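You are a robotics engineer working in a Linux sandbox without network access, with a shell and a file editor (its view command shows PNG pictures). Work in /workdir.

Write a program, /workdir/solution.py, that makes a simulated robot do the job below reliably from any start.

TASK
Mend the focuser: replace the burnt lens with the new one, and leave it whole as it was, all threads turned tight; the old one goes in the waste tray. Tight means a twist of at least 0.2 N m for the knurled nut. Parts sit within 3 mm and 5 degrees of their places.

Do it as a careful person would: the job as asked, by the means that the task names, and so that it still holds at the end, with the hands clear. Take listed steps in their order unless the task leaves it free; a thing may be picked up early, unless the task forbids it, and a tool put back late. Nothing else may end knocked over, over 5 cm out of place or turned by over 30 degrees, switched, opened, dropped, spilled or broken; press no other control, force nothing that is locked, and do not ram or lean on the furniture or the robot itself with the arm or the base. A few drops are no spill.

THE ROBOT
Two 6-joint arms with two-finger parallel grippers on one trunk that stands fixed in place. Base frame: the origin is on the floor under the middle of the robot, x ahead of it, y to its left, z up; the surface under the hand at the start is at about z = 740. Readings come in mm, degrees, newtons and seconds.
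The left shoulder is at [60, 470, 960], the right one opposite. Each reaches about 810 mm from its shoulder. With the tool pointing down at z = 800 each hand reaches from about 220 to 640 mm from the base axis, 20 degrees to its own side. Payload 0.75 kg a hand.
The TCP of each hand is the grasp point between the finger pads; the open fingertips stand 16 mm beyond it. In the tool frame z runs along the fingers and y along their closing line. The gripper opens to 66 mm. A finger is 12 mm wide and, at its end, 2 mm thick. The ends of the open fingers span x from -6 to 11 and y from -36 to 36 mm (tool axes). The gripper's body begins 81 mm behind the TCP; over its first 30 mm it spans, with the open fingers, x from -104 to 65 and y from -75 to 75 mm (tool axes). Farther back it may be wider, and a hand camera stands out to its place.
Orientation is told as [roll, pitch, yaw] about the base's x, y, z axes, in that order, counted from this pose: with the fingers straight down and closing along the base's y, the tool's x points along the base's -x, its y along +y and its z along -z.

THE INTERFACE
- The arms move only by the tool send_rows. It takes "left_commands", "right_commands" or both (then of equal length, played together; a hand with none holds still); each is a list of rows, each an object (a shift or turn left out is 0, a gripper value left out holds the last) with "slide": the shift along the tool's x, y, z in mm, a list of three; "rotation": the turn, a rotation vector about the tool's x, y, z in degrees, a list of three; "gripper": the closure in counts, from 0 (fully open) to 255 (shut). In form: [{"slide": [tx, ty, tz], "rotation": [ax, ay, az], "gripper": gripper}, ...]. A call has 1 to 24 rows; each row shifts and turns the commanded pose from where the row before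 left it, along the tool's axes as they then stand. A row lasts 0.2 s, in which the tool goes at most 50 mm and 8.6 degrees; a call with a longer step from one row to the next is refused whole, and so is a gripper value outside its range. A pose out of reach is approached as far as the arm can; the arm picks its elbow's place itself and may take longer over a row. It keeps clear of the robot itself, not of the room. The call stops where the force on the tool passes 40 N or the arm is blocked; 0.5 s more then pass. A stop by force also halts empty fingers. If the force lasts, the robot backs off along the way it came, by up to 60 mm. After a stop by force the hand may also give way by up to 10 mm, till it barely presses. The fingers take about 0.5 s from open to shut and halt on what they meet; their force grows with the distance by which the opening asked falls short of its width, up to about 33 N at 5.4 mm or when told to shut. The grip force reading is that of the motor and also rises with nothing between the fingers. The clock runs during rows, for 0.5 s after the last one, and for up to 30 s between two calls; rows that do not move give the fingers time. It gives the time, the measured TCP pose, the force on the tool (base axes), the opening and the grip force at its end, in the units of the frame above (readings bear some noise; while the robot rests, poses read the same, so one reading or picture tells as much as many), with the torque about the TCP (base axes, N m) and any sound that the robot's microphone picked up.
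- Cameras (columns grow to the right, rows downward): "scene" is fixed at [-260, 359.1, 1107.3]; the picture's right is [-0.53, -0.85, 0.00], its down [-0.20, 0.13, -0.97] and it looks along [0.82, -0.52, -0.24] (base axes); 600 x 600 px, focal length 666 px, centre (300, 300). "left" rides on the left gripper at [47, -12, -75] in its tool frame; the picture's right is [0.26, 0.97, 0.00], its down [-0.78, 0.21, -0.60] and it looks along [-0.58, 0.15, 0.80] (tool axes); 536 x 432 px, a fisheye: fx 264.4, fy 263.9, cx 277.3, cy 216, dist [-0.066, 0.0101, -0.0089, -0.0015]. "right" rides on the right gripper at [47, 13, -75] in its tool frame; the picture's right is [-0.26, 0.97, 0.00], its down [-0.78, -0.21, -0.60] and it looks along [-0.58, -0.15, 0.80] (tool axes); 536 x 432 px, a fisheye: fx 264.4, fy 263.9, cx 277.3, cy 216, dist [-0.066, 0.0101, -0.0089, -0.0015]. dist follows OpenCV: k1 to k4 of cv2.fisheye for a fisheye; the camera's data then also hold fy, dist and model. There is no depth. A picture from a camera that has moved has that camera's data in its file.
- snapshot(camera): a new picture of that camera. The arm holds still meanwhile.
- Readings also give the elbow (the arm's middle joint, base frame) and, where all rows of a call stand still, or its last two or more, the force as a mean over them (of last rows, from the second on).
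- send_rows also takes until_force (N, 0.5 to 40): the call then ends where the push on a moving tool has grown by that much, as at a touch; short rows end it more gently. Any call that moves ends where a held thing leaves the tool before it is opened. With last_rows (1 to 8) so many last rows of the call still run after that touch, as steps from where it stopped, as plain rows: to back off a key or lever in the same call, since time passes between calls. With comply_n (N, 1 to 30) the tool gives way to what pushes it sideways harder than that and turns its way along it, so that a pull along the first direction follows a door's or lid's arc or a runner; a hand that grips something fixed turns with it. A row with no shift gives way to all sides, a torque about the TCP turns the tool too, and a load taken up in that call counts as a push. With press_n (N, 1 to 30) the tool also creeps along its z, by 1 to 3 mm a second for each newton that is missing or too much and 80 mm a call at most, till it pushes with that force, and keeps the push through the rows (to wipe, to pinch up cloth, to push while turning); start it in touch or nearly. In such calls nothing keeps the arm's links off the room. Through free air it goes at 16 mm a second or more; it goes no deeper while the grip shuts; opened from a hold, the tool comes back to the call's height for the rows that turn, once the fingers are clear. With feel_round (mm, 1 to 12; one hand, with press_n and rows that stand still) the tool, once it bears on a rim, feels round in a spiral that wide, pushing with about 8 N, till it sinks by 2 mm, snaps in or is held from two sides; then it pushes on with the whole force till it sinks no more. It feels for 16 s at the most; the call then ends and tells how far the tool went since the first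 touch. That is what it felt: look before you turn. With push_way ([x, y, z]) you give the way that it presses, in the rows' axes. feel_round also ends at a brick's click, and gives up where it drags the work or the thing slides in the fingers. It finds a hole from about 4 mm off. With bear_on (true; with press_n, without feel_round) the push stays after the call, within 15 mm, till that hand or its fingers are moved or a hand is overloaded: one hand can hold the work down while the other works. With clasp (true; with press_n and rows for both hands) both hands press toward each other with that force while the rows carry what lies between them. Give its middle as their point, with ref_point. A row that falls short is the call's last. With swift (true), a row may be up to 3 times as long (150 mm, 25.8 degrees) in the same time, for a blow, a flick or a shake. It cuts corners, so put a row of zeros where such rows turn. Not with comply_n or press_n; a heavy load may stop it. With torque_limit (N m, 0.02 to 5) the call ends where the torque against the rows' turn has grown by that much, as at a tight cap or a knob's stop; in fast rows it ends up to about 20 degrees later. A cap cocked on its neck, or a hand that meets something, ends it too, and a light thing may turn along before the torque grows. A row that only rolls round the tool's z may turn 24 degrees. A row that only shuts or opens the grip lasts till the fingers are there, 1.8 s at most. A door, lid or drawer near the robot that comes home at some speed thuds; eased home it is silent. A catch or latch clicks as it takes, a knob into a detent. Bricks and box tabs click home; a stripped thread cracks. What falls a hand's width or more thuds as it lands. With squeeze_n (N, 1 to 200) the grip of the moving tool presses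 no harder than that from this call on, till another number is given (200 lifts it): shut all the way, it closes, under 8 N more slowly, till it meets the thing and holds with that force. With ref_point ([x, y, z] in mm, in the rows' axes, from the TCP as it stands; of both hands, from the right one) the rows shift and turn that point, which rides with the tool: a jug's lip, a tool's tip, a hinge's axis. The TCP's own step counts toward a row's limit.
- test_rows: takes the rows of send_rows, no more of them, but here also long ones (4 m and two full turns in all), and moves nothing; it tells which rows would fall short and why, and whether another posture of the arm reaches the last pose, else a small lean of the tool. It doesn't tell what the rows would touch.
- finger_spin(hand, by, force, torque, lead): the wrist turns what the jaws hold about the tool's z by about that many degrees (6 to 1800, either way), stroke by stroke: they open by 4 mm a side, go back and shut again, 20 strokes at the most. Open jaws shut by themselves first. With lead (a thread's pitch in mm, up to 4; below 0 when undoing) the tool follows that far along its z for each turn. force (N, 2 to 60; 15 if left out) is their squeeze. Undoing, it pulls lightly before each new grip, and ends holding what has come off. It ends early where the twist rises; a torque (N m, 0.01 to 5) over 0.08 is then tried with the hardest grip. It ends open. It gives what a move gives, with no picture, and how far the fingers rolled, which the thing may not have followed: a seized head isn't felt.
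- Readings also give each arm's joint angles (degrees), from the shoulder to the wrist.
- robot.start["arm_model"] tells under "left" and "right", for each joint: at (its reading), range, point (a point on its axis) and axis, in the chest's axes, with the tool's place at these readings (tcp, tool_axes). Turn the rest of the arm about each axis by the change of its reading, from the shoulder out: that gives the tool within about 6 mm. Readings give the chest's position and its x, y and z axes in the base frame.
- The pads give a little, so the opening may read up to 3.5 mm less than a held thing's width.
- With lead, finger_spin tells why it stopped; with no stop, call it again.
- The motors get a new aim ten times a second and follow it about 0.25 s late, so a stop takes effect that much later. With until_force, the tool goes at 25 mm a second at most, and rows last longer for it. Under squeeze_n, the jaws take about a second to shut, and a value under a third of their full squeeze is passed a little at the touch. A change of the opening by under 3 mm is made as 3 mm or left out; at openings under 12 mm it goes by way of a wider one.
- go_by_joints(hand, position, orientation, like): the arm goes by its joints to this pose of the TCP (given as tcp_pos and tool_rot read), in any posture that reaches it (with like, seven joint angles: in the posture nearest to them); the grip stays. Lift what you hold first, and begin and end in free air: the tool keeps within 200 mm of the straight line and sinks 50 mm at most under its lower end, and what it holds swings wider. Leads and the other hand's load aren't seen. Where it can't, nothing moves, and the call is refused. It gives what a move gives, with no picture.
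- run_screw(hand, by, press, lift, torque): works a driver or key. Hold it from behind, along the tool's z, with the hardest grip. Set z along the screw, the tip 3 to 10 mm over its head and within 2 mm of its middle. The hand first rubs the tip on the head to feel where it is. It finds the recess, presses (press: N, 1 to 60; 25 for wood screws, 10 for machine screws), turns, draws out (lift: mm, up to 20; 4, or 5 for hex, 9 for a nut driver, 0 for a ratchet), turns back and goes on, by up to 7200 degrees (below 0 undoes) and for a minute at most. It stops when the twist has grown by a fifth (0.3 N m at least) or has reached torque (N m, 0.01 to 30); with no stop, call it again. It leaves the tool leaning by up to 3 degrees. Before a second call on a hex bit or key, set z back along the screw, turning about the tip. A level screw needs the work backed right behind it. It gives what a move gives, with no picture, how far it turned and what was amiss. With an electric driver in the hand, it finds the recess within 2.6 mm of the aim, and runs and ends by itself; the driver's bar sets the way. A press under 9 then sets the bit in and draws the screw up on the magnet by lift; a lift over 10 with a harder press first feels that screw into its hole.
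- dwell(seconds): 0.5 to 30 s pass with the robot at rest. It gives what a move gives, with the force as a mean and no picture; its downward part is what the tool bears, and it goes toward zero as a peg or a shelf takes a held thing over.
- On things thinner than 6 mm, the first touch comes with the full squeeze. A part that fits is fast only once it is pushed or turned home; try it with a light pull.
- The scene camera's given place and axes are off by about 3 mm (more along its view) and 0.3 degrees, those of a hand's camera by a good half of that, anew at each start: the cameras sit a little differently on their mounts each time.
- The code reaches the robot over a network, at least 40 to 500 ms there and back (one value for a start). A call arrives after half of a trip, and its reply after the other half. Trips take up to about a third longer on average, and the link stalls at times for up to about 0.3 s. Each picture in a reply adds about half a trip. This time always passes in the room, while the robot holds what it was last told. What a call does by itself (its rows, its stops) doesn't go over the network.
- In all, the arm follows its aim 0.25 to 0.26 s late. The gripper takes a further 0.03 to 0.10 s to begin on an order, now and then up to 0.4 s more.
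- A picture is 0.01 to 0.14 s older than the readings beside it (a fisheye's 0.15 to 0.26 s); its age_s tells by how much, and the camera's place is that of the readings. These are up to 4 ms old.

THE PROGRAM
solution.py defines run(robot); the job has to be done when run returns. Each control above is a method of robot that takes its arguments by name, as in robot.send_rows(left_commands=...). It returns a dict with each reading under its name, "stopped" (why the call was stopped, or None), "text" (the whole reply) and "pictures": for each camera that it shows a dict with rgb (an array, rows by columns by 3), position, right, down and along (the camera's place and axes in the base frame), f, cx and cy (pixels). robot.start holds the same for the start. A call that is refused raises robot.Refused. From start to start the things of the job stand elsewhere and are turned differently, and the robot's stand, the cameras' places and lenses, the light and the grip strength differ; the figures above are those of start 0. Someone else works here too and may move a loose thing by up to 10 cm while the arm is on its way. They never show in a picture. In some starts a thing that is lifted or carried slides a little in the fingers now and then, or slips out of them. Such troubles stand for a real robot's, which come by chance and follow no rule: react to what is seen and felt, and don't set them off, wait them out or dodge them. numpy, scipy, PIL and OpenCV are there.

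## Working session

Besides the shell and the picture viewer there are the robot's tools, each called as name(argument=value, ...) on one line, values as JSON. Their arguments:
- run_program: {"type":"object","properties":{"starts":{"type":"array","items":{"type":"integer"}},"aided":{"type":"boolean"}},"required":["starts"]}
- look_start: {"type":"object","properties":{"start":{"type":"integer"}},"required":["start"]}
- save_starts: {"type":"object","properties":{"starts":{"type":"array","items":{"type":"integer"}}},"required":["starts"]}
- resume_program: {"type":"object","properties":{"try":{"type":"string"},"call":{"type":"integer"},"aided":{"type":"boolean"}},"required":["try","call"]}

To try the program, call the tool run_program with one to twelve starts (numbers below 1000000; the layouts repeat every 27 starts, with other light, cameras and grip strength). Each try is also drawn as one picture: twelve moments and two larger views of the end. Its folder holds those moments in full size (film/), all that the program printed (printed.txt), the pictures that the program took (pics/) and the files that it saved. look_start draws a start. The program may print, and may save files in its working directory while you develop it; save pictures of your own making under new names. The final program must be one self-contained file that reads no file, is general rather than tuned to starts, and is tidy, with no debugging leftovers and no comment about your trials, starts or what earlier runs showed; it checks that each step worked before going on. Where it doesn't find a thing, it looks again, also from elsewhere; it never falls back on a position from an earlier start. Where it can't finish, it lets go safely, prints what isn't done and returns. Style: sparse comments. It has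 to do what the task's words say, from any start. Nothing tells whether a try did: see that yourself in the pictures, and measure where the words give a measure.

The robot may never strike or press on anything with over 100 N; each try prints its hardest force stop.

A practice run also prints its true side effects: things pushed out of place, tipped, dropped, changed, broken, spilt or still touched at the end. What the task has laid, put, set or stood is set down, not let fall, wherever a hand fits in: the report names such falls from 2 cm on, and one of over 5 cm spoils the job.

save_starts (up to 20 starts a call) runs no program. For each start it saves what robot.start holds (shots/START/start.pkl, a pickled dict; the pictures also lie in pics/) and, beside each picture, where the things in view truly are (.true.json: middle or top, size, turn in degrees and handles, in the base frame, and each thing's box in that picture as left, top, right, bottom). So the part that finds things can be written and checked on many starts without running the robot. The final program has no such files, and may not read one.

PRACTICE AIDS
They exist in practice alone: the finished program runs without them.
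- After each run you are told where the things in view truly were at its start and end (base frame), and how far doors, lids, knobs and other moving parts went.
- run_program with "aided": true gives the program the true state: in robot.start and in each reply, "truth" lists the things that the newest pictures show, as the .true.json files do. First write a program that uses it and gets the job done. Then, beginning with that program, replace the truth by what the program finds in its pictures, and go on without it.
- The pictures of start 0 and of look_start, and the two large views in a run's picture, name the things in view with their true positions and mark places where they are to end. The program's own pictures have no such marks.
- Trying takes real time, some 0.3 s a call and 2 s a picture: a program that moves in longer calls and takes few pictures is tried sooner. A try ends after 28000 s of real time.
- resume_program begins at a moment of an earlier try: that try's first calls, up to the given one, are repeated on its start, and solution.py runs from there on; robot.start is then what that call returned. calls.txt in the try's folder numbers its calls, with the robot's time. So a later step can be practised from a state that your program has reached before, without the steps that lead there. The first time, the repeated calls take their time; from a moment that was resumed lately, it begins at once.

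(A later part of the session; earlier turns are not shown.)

```bash
cd /workdir; ls; wc -l dev/*.py tmp/*.py; cat dev/job.py
```

```text
dev
old
pics
runs
shots
solution.py
start0
tmp
tools
   32 dev/dbg.py
  188 dev/hand.py
  549 dev/job.py
   31 dev/kin.py
   85 dev/models.py
   70 dev/seek.py
  189 dev/vis.py
  119 tmp/common.py
    9 tmp/off.py
    9 tmp/t.py
   37 tmp/wedge1.py
   14 tmp/wedge2.py
 1332 total
from seek import *
from collections import namedtuple
from scipy.optimize import least_squares

Grasp=namedtuple('Grasp','T opening width')
LEANS=(0,15,-15,28,-28,38)
def pinch(p,yaw=0,lean=0,tip=0,pad=3):
    """The tool with its fingertips at p, leaning about its closing line and tipped across it."""
    return pose(p,rz(yaw)@DOWN@expm([np.radians(tip),0,0])@expm([0,-np.radians(lean),0]))@pose([-pad,0,-TIP])
def by_flats(leans=(0,)):
    return [Grasp(pinch([3*np.tan(np.radians(lean))*c,0,3+abs(lean)/20],90-90*c,lean),66,47.5) for lean in leans for c in (1,-1)]
def by_ring(leans=(15,25,35)):
    return [Grasp(pinch([0,0,12.3],side+turn,lean,pad=6.5),52,38.5) for lean in leans for turn in (0,20,-20,40,-40) for side in (90,-90)]
def by_knurl(leans=(0,)):
    return [Grasp(pinch([0,0,5],yaw,lean,pad=0),44,23.3) for lean in leans for yaw in (0,60,-60,120,-120)]
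def any_grasp(name):
    if 'nut' in name: return by_knurl((0,15,30))
    return by_flats(LEANS)+(by_ring() if name!='white' else [])
def on_table(W): return pose([W[0,3],W[1,3],TOP],rz(yaw_of(W)))
def facing(W,like): return W@pose(R=rz(180*round(wrap(yaw_of(like)-yaw_of(W))/180)))
def tilt(W): return np.degrees(np.arccos(np.clip(W[2,2],-1,1)))
def patch(hx,hy,step=12): return ring(np.array(list(product(np.linspace(-hx,hx,int(2*hx/step)+2),np.linspace(-hy,hy,int(2*hy/step)+2)))),0)
def cell(P): return tuple(np.clip(np.round((P[:,:2]-CELLS[0,0])/CELL),0,np.array(CELLS.shape[:2])-1).astype(int).T)
def title(name): return 'knurled nut' if 'nut' in name else dict(burnt='burnt lens',lens='new lens',red='cover glass',white='nozzle plate')[name]
TOUR=dict(left=((300,60,-35),(400,200,-15),(300,380,0)),right=((540,-360,0),(350,-360,0),(300,-100,30),(470,-120,20)))

class Bench:
    """What is known of the things on the table, and the looking that keeps it true."""
    def __init__(s,robot):
        s.robot=robot; s.right,s.left=Hand(robot,'right'),Hand(robot,'left')
        s.stack=['blue','green','burnt','red','white']; s.nuts={-1:0,1:0}; s.loose={}; s.views=[]
        s.tight=set(); s.lost=None; s.kept=[]; s.stand=s.tray=s.home=None; s.free=np.zeros(CELLS.shape[:2],bool)
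    def stand_solids(s): return stand_model(s.stack,s.nuts)
    def things(s,*skip):
        out=[(part_model(name),W) for name,W in s.loose.items() if name not in skip]
        if 'stand' not in skip: out.append((s.stand_solids(),s.stand))
        if 'tray' not in skip and s.tray is not None: out.append((tray_model(),s.tray))
        return out
    def blocks(s,*skip):
        out=[b for name,W in s.loose.items() if name not in skip for b in part_blocks(name,W)]
        if 'stand' not in skip: out+=stack_blocks(s.stand)+[block(s.stand,85,60,0,15)]
        return out+tray_blocks(s.tray)+[block(pose([0,0,TOP]),2000,2000,0,-8)]
    def fits(s,h,G,width,skip=(),room=8,spare=4,rise=70):
        """The joint angles for a grasp that the hand can reach from above without touching anything."""
        if h.posture(raised(G,rise),spare) is not None and clearance(app(G,hull_points(h.side,width)),s.blocks(*skip))>room:
            return h.posture(G,spare)
    def choose(s,h,W,grasps,skip=(),**kw):
        found=[(tilt(g.T@pose(R=DOWN))*8+abs(q[5])+(g.width<40)*200,i) for i,g in enumerate(grasps) for q in [s.fits(h,W@g.T,g.opening,skip,**kw)] if q is not None]
        return grasps[min(found)[1]] if found else None
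    def within(s,h,T,most=592):
        """Draws a pose toward the shoulder until the arm reaches it."""
        d=app(T,[0,0,-200])-h.shoulder; r=np.hypot(*d[:2]); limit=np.sqrt(most**2-d[2]**2)
        return pose(np.r_[d[:2]/r*(np.clip(r,215,limit)-r),0])@T
    def ahead(s,h,W): return heading(W[:3,3]-h.shoulder)
    def reach(s,h,P): return np.linalg.norm((P-h.shoulder)[...,:2],axis=-1)
    def travel(s,h,T,high=TOP+165):
        other=s.left if h is s.right else s.right
        if gap(T,other.pose)<330: s.park(other)
        here=h.pose
        if gap(T,here)>25 or angle(T[:3,:3]@here[:3,:3].T)>25:
            if here[2,3]<high-5: h.move(s.within(h,raised(here,high-here[2,3])),still=0)
            if T[2,3]<high-5: h.move(s.within(h,raised(T,high-T[2,3])),step=40,still=0)
        h.move(T,step=25 if T[2,3]<high else 40,still=2)
    def park(s,h):
        T=tool_at([310,np.sign(h.shoulder[1])*400,TOP+300],0)
        if gap(T,h.pose)>40:
            h.move(s.within(h,raised(h.pose,max(0,TOP+200-h.pose[2,3]))),still=0); h.move(T,step=45)
    def overlook(s,h,W,height=230,turn=0,back=0,aside=0):
        """A picture from above a place."""
        ahead=s.ahead(h,W); p=W[:3,3]-back*rz(ahead)[:,0]; p[2]=TOP+height
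        s.travel(h,s.within(h,tool_at(p,ahead+turn)@pose([-20,aside*np.sign(h.shoulder[1]),0])))
        return h.look()
    def tour(s,h):
        for x,y,yaw in TOUR[h.side]:
            s.travel(h,s.within(h,tool_at([x,y,TOP+310],yaw)))
            yield h.look()
    def check_mount(s,h,v):
        M,share=fit_mount(v,h.side,h.width,h.mount)
        if share>.3: h.mount=M
        v.T=h.pose@h.mount; v.blind=[(fingers(h.width),inv(h.mount))]
    def seek(s,views,solids,places,sig,hidden=(),sure=1.6,name='',**kw):
        """The best pose of a thing in any of the views, with a score of up to 2."""
        best=0,None
        for v in views:
            v.T=v.hand.true(v.raw)@v.hand.mount; sight=Sight(v,hidden)
            for like,W in sight.search(solids,places,**kw):
                if like<.45: break
                for span in (8,0): W,score=locate(v,solids,W,sig,span,hidden=hidden,name=name)
                like,share=sight.likeness(solids,W); score=(score+like[0])*min(1,share[0]/kw.get('least',.55))
                if score>best[0]: best=score,W
            if best[0]>sure: break
        note('seek',name,round(best[0],2),best[1] is not None and (best[1][:3,3],round(yaw_of(best[1])),round(tilt(best[1]))))  #dbg
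        return best

    def survey(s):
        left=list(s.tour(s.left)); s.views=list(s.tour(s.right))
        s.find_stand(s.views[::-1]+left); s.calibrate(); s.home=on_table(s.stand)
        s.find_tray(left+s.views)
        s.find_part(s.right,'lens',s.views)
        s.loose['lens']=facing(s.loose['lens'],s.stand)
        s.chart(s.views)
        s.mark(s.stand,110,85); s.mark(s.loose['lens'],75,40); s.mark(s.tray,105,70)
    def chart(s,views):
        for v in views:
            v.T=v.hand.true(v.raw)@v.hand.mount
            s.free|=Sight(v).bare(np.dstack([CELLS,np.full(CELLS.shape[:2],TOP)]))[1]
    def mark(s,W,hx,hy): s.free[cell(app(W,patch(hx,hy,3)))]=True
    def looks(s,h,W=None):
        """Pictures from over a place and round it, then of the whole table."""
        if W is not None:
            for turn,back in ((0,0),(-70,70),(70,70),(0,-90)): yield s.overlook(h,W,250,turn,back)
        yield from s.tour(h)
    def find_stand(s,views=()):
        for source in (views,s.looks(s.right,s.stand)):
            score,W=s.seek(source,s.stand_solids(),area(240,720,-500,300,8),[15,15,15,.1,.1,.15],core=30,count=2,name='stand')
            if score>1.15: s.stand=W if s.stand is None else facing(W,s.stand); return
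        raise Trouble('the stand cannot be found')
    def find_tray(s,views=()):
        for source in (views,s.looks(s.left,s.tray)):
            score,W=s.seek(source,tray_model(),area(260,740,-250,480,10),[20,20,10,.06,.06,.2],s.things('tray','burnt'),core=15,count=2,name='tray')
            if score>1.2: s.tray=on_table(W); return
        raise Trouble('the waste tray cannot be found')
    def find_part(s,h,name,views=()):
        nut='nut' in name; last=s.loose.get(name); places=area(220,760,-560,420,4 if nut else 5)
        if last is not None: places=places[np.linalg.norm(places-last[:2,3],axis=1)<260]
        for source in (views,s.looks(h,s.stand if last is None else last)):
            score,W=s.seek(source,part_model(name),places,[10,10,3,.03,.03,1e-4 if nut else .15],s.things(name),1.55,core=12,turns=[0] if nut else range(0,180,15),name=name)
            if score>1.25: s.loose[name]=level(W if last is None else facing(W,last)); return
        raise Trouble('the %s cannot be found'%title(name))
    def calibrate(s):
        """Views of the stand from several sides tell how the right hand truly lies against its readings."""
        h=s.right; S=s.stand_solids(); seen=[]; h.grip(66)
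        def model(x):
            pivot=pose([0,0,TIP]); M=pivot@pose(R=expm([x[3],x[4],0]))@inv(pivot)@h.mount
            return [pose(raw[:3,3]+[0,0,x[5]],expm(x[:3])@raw[:3,:3])@M@T for raw,T in seen],M,pose(x[6:9],expm([x[9],x[10],0])@rz(x[11]))
        def residual(x,firm):
            Ws,M,W=model(x); D=[pose([0,0,-60])@inv(W)@V@pose([0,0,60]) for V in Ws]
            return np.concatenate([np.r_[d[:3,3]/.7,logm(d[:3,:3])/.003] for d in D]+[x[3:5]/.005,x[:3]/.05,x[5:6]/3,firm*np.r_[x[8]-TOP,x[9:11]*300]])
        for attempt in range(3):
            seen.clear()
            for turn,back,z in ((0,20,260),(-115,40,185),(0,60,175),(115,40,185)):
                v=s.overlook(h,s.stand,z+15*attempt,turn*(1-.1*attempt),back); s.views.append(v)
                if not turn: s.check_mount(h,v)
                W,score=locate(v,S,s.stand,[30,30,30,.2,.2,.2],40,top=2,name='stand')
                if score<.7: W,score=locate(v,S,W,[30,30,30,.2,.2,.2],16,name='stand')
                if score>.55: seen.append((h.raw,inv(v.T)@W)); s.stand=W
            if len(seen)<3: s.find_stand(); continue
            for firm in (0,10):
                r=least_squares(residual,np.r_[np.zeros(6),s.stand[:3,3],0,0,yaw_of(s.stand)],x_scale=[.01]*5+[1]*4+[.01,.01,1],args=(firm,)); x=r.x
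                if np.hypot(*x[9:11])>.025: break
            note('calibrated',np.degrees(x[:5]),x[5:9],np.degrees(x[9:11]),round(x[11],1),round(r.cost,1))  #dbg
            if r.cost<100:
                h.dR,h.dp=expm(x[:3]),np.array([0,0,x[5]]); _,h.mount,s.stand=model(x); h.aligned=True
                return
        raise Trouble('the views of the stand do not agree')
    def align(s,h):
        """Corrects the left hand's readings by a view of the stand."""
        S=s.stand_solids(); h.grip(66)
        for lean,height in ((20,200),(30,230),(10,260)):
            T=s.within(h,pinch(app(s.stand,[0,0,height]),s.ahead(h,s.stand),lean)@pose([40,0,0]),580); s.travel(h,T)
            v=h.look(); s.check_mount(h,v); seen=s.stand
            for span in (40,10): seen,score=locate(v,S,seen,[30,30,20,.06,.06,.06],span,top=3,name='align')
            if score>.55 and angle(seen[:3,:3].T@s.stand[:3,:3])<12:
                P=s.stand@inv(seen)@h.pose; h.dR=P[:3,:3]@h.raw[:3,:3].T; h.dp=P[:3,3]-h.raw[:3,3]; h.aligned=True
                note('aligned',round(score,2),h.dp,np.degrees(logm(h.dR)))  #dbg
                return
        raise Trouble('the left hand does not see the stand')
    def see_stand(s,v,span=12,sig=(4,4,.7,.004,.004,.05),hidden=()):
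        W,score=locate(v,s.stand_solids(),s.stand if tilt(s.stand)>1.5 else level(s.stand),sig,span,hidden=hidden,name='stand')
        if score>.35: s.stand=W
        return score>.35
    def visit_stand(s,h,T):
        """Goes to a pose over the stand, given in the stand's axes, and finds the stand anew from there."""
        for _ in range(3):
            s.travel(h,s.within(h,s.stand@T)); v=h.look()
            if s.see_stand(v,20,(10,10,1.5,.006,.006,.1)): return
            s.find_stand(); s.stand=on_table(s.stand)
        raise Trouble('the stand is lost from sight')
    def see_part(s,h,name,span):
        W=s.loose[name]; v=h.look(); turn=1e-4 if 'nut' in name else span/100; solids=part_model(name)
        others,hidden=(s.things(name),()) if W[2,3]>TOP+8 else ((),s.things(name))
        W,score=locate(v,solids,level(W),[span,span,2.5,.01,.01,turn],span,others,2,hidden,name=name)
        like=Sight(v,hidden).likeness(solids,W)[0][0] if hidden else 1
        note('    like',round(like,2))  #dbg
        if score>.45 and like>.5: s.loose[name]=level(W)
        return score>.45 and like>.5
    def see_tray(s,h):
        for _ in range(2):
            v=s.overlook(h,s.tray,220,aside=110*bool(h.holds)); W=s.tray
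            for span in (40,10): W,score=locate(v,tray_model(),on_table(W),[span,span,4,.02,.02,.1],span,top=2,hidden=s.things('tray','burnt'),name='tray')
            if score>.55: s.tray=on_table(W); return v
            s.find_tray([v])
        return v
    def in_hand(s,h,v):
        W,score=locate(v,part_model(h.holds),h.pose@h.held,[4,2,3,.03,.1,.03] if 'nut' not in h.holds else [3,1,2,.02,.05,1e-4],12,top=2,name='held')
        if score>.4: h.held=inv(h.pose)@W
    def spots(s,name):
        """Free places on the table for a part within easy reach of the right hand, the nearest to the stand first."""
        h=s.right; nut='nut' in name; blocks=s.blocks(name)[:-1]+[block(W,60,30,10,16) for other,W in s.kept if other!=name]; body=patch(22,35) if nut else patch(64,44)
        low=cv2.distanceTransform(s.free.astype(np.uint8),cv2.DIST_L2,3)*CELL
        high=cv2.distanceTransform((s.free|(CELLS[...,0]<270)&(np.abs(CELLS[...,1])<400)).astype(np.uint8),cv2.DIST_L2,3)*CELL
        P=ring(area(255,600,-480,120,15),TOP); r=s.reach(h,P); P,r=P[(r>260)&(r<562)],r[(r>260)&(r<562)]
        for p in P[np.argsort(np.linalg.norm(P-s.stand[:3,3],axis=1)+.6*np.maximum(0,r-480))]:
            for turn in (0,) if nut else (0,30,-30,60,-60,90):
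                W=pose(p,rz(s.ahead(h,pose(p))+turn)); G=W@by_flats()[0].T; B=app(W,body)
                if low[cell(B)].min()>4 and clearance(B,blocks)>6 and high[cell(app(G,hull_points('right',66)))].min()>12 and s.fits(h,G,66,(name,),7.9,8) is not None and clearance(app(G,hull_points('right',66)),stack_blocks(s.stand))>20: yield W
    def spot(s,name,wanted=lambda W:True):
        """A place for a part that a fresh look shows to be bare."""
        for _ in range(6):
            W=next(filter(wanted,s.spots(name)),None)
            if W is None: return None
            P=app(W,patch(26,26,4) if 'nut' in name else patch(62,36,4))
            seen,bare=Sight(s.overlook(s.right,W,190),s.things()).bare(P[:,None]); taken=(seen&~bare).ravel()
            note('spot',name,W[:2,3],round(yaw_of(W)),'seen',round(seen.mean(),2),'taken',round(taken.mean(),2))  #dbg
            if taken.mean()<.04: return W
            s.free[cell(P[taken])]=False

class Job(Bench):
    def pick(s,h,name,grasps):
        """Takes up a loose part. Tells whether one of the grasps fitted."""
        nut='nut' in name
        for _ in range(6):
            W=s.loose[name]
            if nut: W=s.loose[name]=pose(W[:3,3],rz(s.ahead(h,W)))
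            g=s.choose(h,W,grasps,(name,),room=3,spare=0)
            if g is None: return False
            h.grip(g.opening); s.travel(h,raised(W@g.T,65))
< truncated lines 251-311 >
...x(s.reach(h,s.tray[:3,3]),s.reach(h,W[:3,3]))>740: continue
            at_start=s.usable(h,'burnt',W,by_flats(LEANS))
            for T in s.tray_places() if at_start else ():
                grasps=s.usable(h,'burnt',T,at_start)
                if grasps: return h,grasps
    def in_tray(s,h):
        I=Sight(s.see_tray(h)).at(app(s.tray,patch(85,50,3)+[0,0,16])[:,None])[:,0]
        share=((I[:,0]<100)&(I[:,1]<25)&(I[:,3]>.9)).mean()
        note('in tray',round(share,2))  #dbg
        return share>.11
    def into_tray(s,h):
        g=Grasp(inv(h.held),62,47.5)
        for _ in range(4):
            T=next((T for T in s.tray_places() if s.fits(h,T@g.T,62,('burnt',),1.5,0,50) is not None),None)
            if T is None: break
            s.travel(h,s.within(h,raised(T@g.T,70),600)); v=h.look(); s.in_hand(h,v)
            W,score=locate(v,tray_model(),s.tray,[6,6,4,.01,.01,.05],hidden=[(part_model('burnt'),h.pose@h.held)],name='tray')
            if score>.45 and gap(W,s.tray)<10 and s.put(h,T): return
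            s.see_tray(h)
        raise Trouble('the burnt lens could not be put in the waste tray')
    def discard(s):
        for _ in range(5):
            if 'burnt' not in s.loose: return
            if np.all(np.abs(app(inv(s.tray),s.loose['burnt'][:3,3])[:2])<[85,50]):
                h=min((s.right,s.left),key=lambda h:s.reach(h,s.tray[:3,3]))
                if s.in_tray(h): del s.loose['burnt']; return
                s.find_part(h,'burnt')
            plan=s.tray_plan(s.loose['burnt'])
            if plan is None:
                W=s.spot('burnt',s.tray_plan)
                if W is None: raise Trouble('the waste tray is out of reach')
                s.fetch('burnt',by_flats()); s.lay(s.right,W); continue
            h=plan[0]
            if not h.aligned: s.align(h)
            s.see_tray(h); plan=s.tray_plan(s.loose['burnt'])
            if plan and plan[0] is h and s.pick(h,'burnt',plan[1]): s.into_tray(h)
        raise Trouble('the burnt lens could not be put in the waste tray')

    def workable(s,W,spare=0):
        """The right hand reaches both nuts, and the patch of table that both hands reach is left free."""
        return s.reach(s.right,app(W,[[46,0,0],[-46,0,0]])).max()<566-spare and gap(W,pose([310,0,0]))>148+spare
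    def holds_for(s,h,goal):
        """The best grip on the top plate for sliding the stand to a goal, and how awkward it is."""
        cost=lambda lean,tip:abs(lean)+2.5*abs(tip)
        for lean,tip in sorted(product(LEANS,(0,8,-8,16,-16)),key=lambda o:cost(*o)):
            grips=[pinch([4*np.sign(lean)*c,0,SEAT['white']+3+abs(lean)/20],90-90*c,lean,tip) for c in (1,-1)]
            grips=[g for g in grips if all(h.posture(raised(W@g,z),3) is not None for W in (s.stand,goal) for z in (45,0))]
            if grips: return cost(lean,tip),min(grips,key=lambda g:abs(h.posture(s.stand@g)[5]))
    def hold_stand(s,h,g):
        if not h.aligned: s.align(h)
        for _ in range(3):
            h.grip(66); s.visit_stand(h,pose([0,0,45])@g)
            h.move(raised(s.stand@g,10),step=12,still=2); s.see_stand(h.look())
            h.move(s.stand@g,step=6); h.settle(s.stand@g,.8,1.5,.8)
            if abs(h.grip(0)-48)<4.5: return
        raise Trouble('the stand could not be gripped')
    def slide_stand(s,goal,near=8):
        for attempt in range(5):
            if gap(goal,s.stand)<near+3*attempt and abs(wrap(yaw_of(goal)-yaw_of(s.stand)))<6+2*attempt: return
            options=[(found[0]+12*(h is s.left),i,h,found[1]) for i,h in enumerate((s.right,s.left)) for found in [s.holds_for(h,goal)] if found]
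            if not options: raise Trouble('the stand is out of reach')
            _,_,h,g=min(options); s.hold_stand(h,g)
            held=inv(h.pose)@s.stand; ok=h.haul(goal@inv(on_table(s.stand))@h.pose)
            note('hauled',h.side,ok,h.force,h.width)  #dbg
            h.relax(); h.relax(); s.stand=on_table(h.pose@held); h.grip(66); h.move(raised(h.pose,45),step=10,still=2)
            s.visit_stand(h,pose([0,0,45])@g)
            note('stand at',s.stand[:3,3],yaw_of(s.stand),'goal',goal[:2,3],yaw_of(goal))  #dbg
        raise Trouble('the stand does not slide to where it should')
    def way_is_clear(s,goal):
        blocks=s.blocks('stand')[:-1]; body=patch(85,60)+[0,0,5]; turn=wrap(yaw_of(goal)-yaw_of(s.stand))
        path=[app(pose(s.stand[:3,3]+u*(goal[:3,3]-s.stand[:3,3]),rz(yaw_of(s.stand)+u*turn)),body) for u in (0,.25,.5,.75,1)]
        room=[clearance(P,blocks) for P in path]
        return s.free[cell(np.vstack(path))].mean()>.98 and min(room)>min(room[0]-1,12) and room[-1]>12
    def working_place(s):
        moves=sorted(product(range(-160,101,10),range(-220,61,10),(0,12,-12)),key=lambda m:np.hypot(m[0],m[1])+1.5*abs(m[2]))
        goals=(pose([x,y,0])@on_table(s.stand)@pose(R=rz(turn)) for x,y,turn in moves)
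        return next((W for W in goals if s.workable(W,18) and s.way_is_clear(W)),None)
    def draw_stand_near(s):
        if s.workable(s.stand): return
        goal=s.working_place()
        if goal is None: s.bring('lens',lambda W:gap(W,s.stand)>260); goal=s.working_place()
        if goal is None: raise Trouble('there is no room to draw the stand within reach')
        s.slide_stand(goal,14); s.calibrate()
    def prepare(s):
        s.draw_stand_near()
        relay=next(filter(s.tray_plan,s.spots('burnt')),None)
        if relay is not None: s.kept=[('burnt',relay)]
        if s.choose(s.right,s.loose['lens'],by_flats(),('lens',)) is None: s.bring('lens')

    def nut_pose(s,x,rise): return s.stand@pose([46*x,0,100+rise])
    def over_nut(s,h,x,roll):
        yaw=s.ahead(h,s.nut_pose(x,0))-roll
        return pinch([46*x,0,145],yaw-yaw_of(s.stand),pad=0)
    def take_nut(s,h,x):
        """Sees how high the nut stands and shuts the fingers on it, with the wrist's axis through it."""
        v=h.look()
        if not s.see_stand(v): raise Trouble('the stand is lost from sight')
        N,score=locate(v,nut_model(hole=s.nuts[x]>2),s.nut_pose(x,s.nuts[x]),[.4,.4,1.5,1e-4,1e-4,1e-4],name='nut')
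        s.nuts[x]=float(np.clip((inv(s.stand)@N)[2,3]-100,0,9))
        G=pinch(app(N,[0,0,max(5,8.5-s.nuts[x])]),tool_yaw(h.pose),pad=0); h.settle(G,.45,1.5,.7)
        e=h.error(G)[0]  #dbg
        h.grip(0)
        note('  take',e,h.width,'rise',round(s.nuts[x],1),round(score,2),[t[0][2] for t in truth('nut')],quiet=True)  #dbg
        return abs(h.width-23.2)<2.5
    def regrip(s,h,x,roll):
        for _ in range(3):
            h.grip(34); h.roll(roll,last=[{},{}],torque_limit=.15)
            if s.take_nut(h,x): return
        raise Trouble('a nut could not be gripped')
    def reach_nut(s,h,x,roll):
        h.grip(36); s.visit_stand(h,s.over_nut(h,x,roll))
        h.move(pinch(app(s.nut_pose(x,s.nuts[x]),[0,0,12]),tool_yaw(h.pose),pad=0),step=10)
    def room_for(s,name,wanted=None):
        W=s.spot(name,wanted) if wanted else None
        if W is None: W=s.spot(name)
        if W is None and s.kept: s.kept=[]; W=s.spot(name)
        if W is None: raise Trouble('there is no room on the table for the '+title(name))
        return W
    def undo_nut(s,x):
        if x not in s.nuts: return
        h=s.right; name='nut %d'%x; spot=s.room_for(name); s.reach_nut(h,x,160); turned=s.nuts[x]*288
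        for stroke in range(16):
            s.regrip(h,x,160); seen=s.nuts[x]; start=h.roll_angle()
            h.roll(-160); turned+=start-h.roll_angle(); s.nuts[x]=min(7.6,seen+1.1)
            if turned<2400 or seen<5.5: continue
            P=h.pose; h.held=inv(P)@s.nut_pose(x,7.5); h.move(raised(P,14),step=4,free=False)
            note('nut lift',stroke,h.pose[:3,3]-P[:3,3],h.force,h.width)  #dbg
            if h.pose[2,3]-P[2,3]>7 and h.width>20:
                del s.nuts[x]; h.holds=name; h.move(raised(P,35))
                return s.lay(h,spot)
            h.grip(34); h.move(P,step=4)
        raise Trouble('a nut does not come off')
    def slip_on(s,h,seat,depth):
        """Brings the held part's holes over the posts and lowers it till the posts are depth deep in them."""
        solids=part_model(h.holds); seat=seat.copy(); seat[2,3]=POST
        s.travel(h,raised(s.stand@seat@inv(h.held),25))
        s.in_hand(h,h.look()); h.move(raised(s.stand@seat@inv(h.held),8),step=6,still=2)
        for dx,dy in [(0,0)]*3+[(1.2*np.cos(a),1.2*np.sin(a)) for a in np.arange(9)*2.4]:
            v=h.look(); s.in_hand(h,v)
            s.see_stand(v,0,(1,1,.5,.002,.002,.008),[(solids,h.pose@h.held)])
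            G=pose([dx,dy,0])@s.stand@seat@inv(h.held); h.settle(raised(G,4),.4,2,.5)
            e=h.error(G)  #dbg
            h.lower(raised(G,-depth-2),2.5,2.,.3); sunk=h.error(G)[0][2]
            note('slip on',h.holds,*e,'sunk',round(sunk,1),h.error(G)[0][:2],h.force,h.held[:3,3])  #dbg
            if sunk>depth-2.5: return
            h.move(raised(G,7),step=4,still=2)
        raise Trouble('the %s does not go onto the posts'%title(h.holds))
    def do_nut(s,x):
        h=s.right; name='nut %d'%x
        if x in s.tight: return
        if x in s.nuts: s.reach_nut(h,x,-160)
        else:
            h.grip(36); over=s.over_nut(h,x,-160); s.visit_stand(h,over)
            s.fetch(name,by_knurl())
            s.slip_on(h,pose([46*x,0,0],rz(yaw_of(over@h.held))),6)
            s.nuts[x]=7.5; h.holds=None; h.roll(160); s.nuts[x]=7.
        needed=.325
        for stroke in range(18):
            s.regrip(h,x,-160); seen=s.nuts[x]; start=h.roll_angle()
            d=h.roll(160,rate=23.5 if seen>2 else 14,torque_limit=.2); turned=h.roll_angle()-start
            s.nuts[x]=max(0,seen-turned/288); note('  turned',round(turned),h.torque,quiet=not d['stopped'])  #dbg
            if s.nuts[x]<1.5 and (d['stopped'] or seen<.3):
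                if s.tighten(h)>needed: break
                needed=max(needed-.015,.28)
        else: raise Trouble('a nut does not turn tight')
        h.grip(36); h.move(raised(h.pose,40)); s.nuts[x]=0; s.tight.add(x)
    def tighten(s,h):
        """Turns on in small steps. Gives the highest twist read, of which about 0.06 N m is the wrist's own friction."""
        twist=[0]
        while len(twist)<16 and h.roll_angle()<165 and np.mean(twist[-2:])<.34:
            h.send([dict(rotation=[0,0,3]),{},{}]); twist.append(h.torque[2])
        note('tighten',np.array(twist),round(h.roll_angle()))  #dbg
        return np.convolve(twist,[.5,.5]).max()

    def plate_grasp(s,kind):
        g=s.choose(s.right,s.stand@pose([0,0,SEAT[kind]]),by_flats(),('stand',),spare=0)
        if g is None: raise Trouble('the stand is out of reach')
        return g.T
    def take_off(s,kind,wanted=None):
        if kind not in s.stack: return
        h=s.right; spot=s.room_for(kind,wanted); seat=pose([0,0,SEAT[kind]]); g=s.plate_grasp(kind)
        for _ in range(3):
            h.grip(66); s.visit_stand(h,pose([0,0,135])@g)
            h.move(raised(s.stand@seat@g,8),step=12,still=2); s.see_stand(h.look())
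            G=s.stand@seat@g; h.settle(G,.5,1.5,.6)
            if abs(h.grip(0)-47.5)<3: break
        else: raise Trouble('the %s could not be gripped'%title(kind))
        P=h.pose; h.holds,h.held=kind,inv(P)@s.stand@seat; s.stack.remove(kind)
        for z in np.arange(14,POST-SEAT[kind]+22,14):
            h.move(raised(P,z),step=5,still=0)
            note('  lift',h.pose[:3,3]-P[:3,3],h.force,quiet=True)  #dbg
        if h.pose[2,3]-P[2,3]<POST-SEAT[kind]+3: raise Trouble('the %s sticks on the posts'%title(kind))
        s.lay(h,spot)
    def put_on(s,kind):
        if kind in s.stack: return
        h=s.right; seat=pose([0,0,SEAT[kind]]); g=s.plate_grasp(kind)
        h.grip(66); s.visit_stand(h,pose([0,0,150])@g); s.visit_stand(h,pose([0,0,120])@g)
        s.fetch(kind,by_flats(),[Grasp(g,66,47.5)])
        seat=seat@pose(R=rz(180*round(yaw_of(g@h.held)/180)))
        s.slip_on(h,seat,9); G=s.stand@seat@inv(h.held)
        for sway in (3,4,5,6,7,8,4,6,8,10):
            G[:2,3]=h.pose[:2,3]; h.lower(raised(G,-8),3,2.5,.15)
            note('seated',kind,sway,*h.error(G),h.force)  #dbg
            if h.error(G)[0][2]>-3.5: break
            h.rock(sway)
        else: raise Trouble('the %s does not slide down to its seat'%title(kind))
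        h.relax(); h.grip(62); s.stack.append(kind); h.move(pose([0,0,135-SEAT[kind]])@G,step=12)

    def mend(s):
        if not s.free.any(): s.survey()
        if 'burnt' in s.stack:
            if len(s.nuts)==2: s.prepare()
            for x in (-1,1): s.undo_nut(x)
            s.take_off('white'); s.take_off('red'); s.take_off('burnt',s.tray_plan)
        for kind in ('lens','red','white'): s.put_on(kind)
        for x in (-1,1): s.do_nut(x)
        s.discard()
        s.slide_stand(s.home,15)
        s.park(s.right); s.park(s.left)
    def let_go(s):
        """After a setback: sets down what is still held and lifts the hands clear."""
        for h in (s.right,s.left):
            if h.holds and h.width<8:
                s.lost=h,h.holds,h.pose@h.held; s.loose[h.holds]=on_table(h.pose@h.held); h.holds=None
            if not h.holds: h.grip(max(h.width+12,36))
            if h.pose[2,3]<TOP+160: h.move(s.within(h,raised(h.pose,TOP+165-h.pose[2,3])),step=10)
            if h.holds: s.lay(h,None)
    def on_posts(s,h,name):
        """Looks whether a part that slipped has come to rest on the posts."""
        nut='nut' in name; solids=part_model(name); views=[s.overlook(h,s.stand,200,turn,30) for turn in (-60,60)]
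        if nut: places=[s.nut_pose(x,7.5) for x in (-1,1) if x not in s.nuts]
        else: places=[facing(s.stand@pose([0,0,z]),s.loose[name]) for z in (SEAT[name],96,POST)]
        def rate(W):
            fits=[locate(v,solids,W,[4,4,1.5,.01,.01,1e-4 if nut else .1],10,s.things(name),name=name) for v in views]
            return min(score for _,score in fits),fits[0][0]
        score,W=max(map(rate,places),key=lambda r:r[0]); height=W[2,3]-TOP
        note('on posts',name,round(score,2),W[:3,3])  #dbg
        if score<.5: return False
        if not nut and height<SEAT[name]+3: s.stack.append(name); del s.loose[name]
        else: s.loose[name]=level(W)
        return True
    def recover(s):
        s.let_go()
        if s.lost:
            h,name,W=s.lost; h.grip(66)
            if not (gap(W,s.stand)<80 and s.on_posts(h,name)) and not (name=='burnt' and gap(W,s.tray)<150 and s.landed_in_tray(h)): s.find_part(h,name)
            s.lost=None
    def landed_in_tray(s,h):
        if s.in_tray(h): del s.loose['burnt']
        return 'burnt' not in s.loose

def run(robot):
    job=Job(robot); patience=8; trouble=None
    while patience>0:
        try:
            if trouble: job.recover()
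            job.mend(); print('The focuser is mended.')
            return
        except (Trouble,robot.Refused) as error:
            trouble=error; patience-=1 if isinstance(error,Dropped) else 2
            note('TROUBLE',error); print('TROUBLE',error)  #dbg
    print('Not done:',trouble)
```

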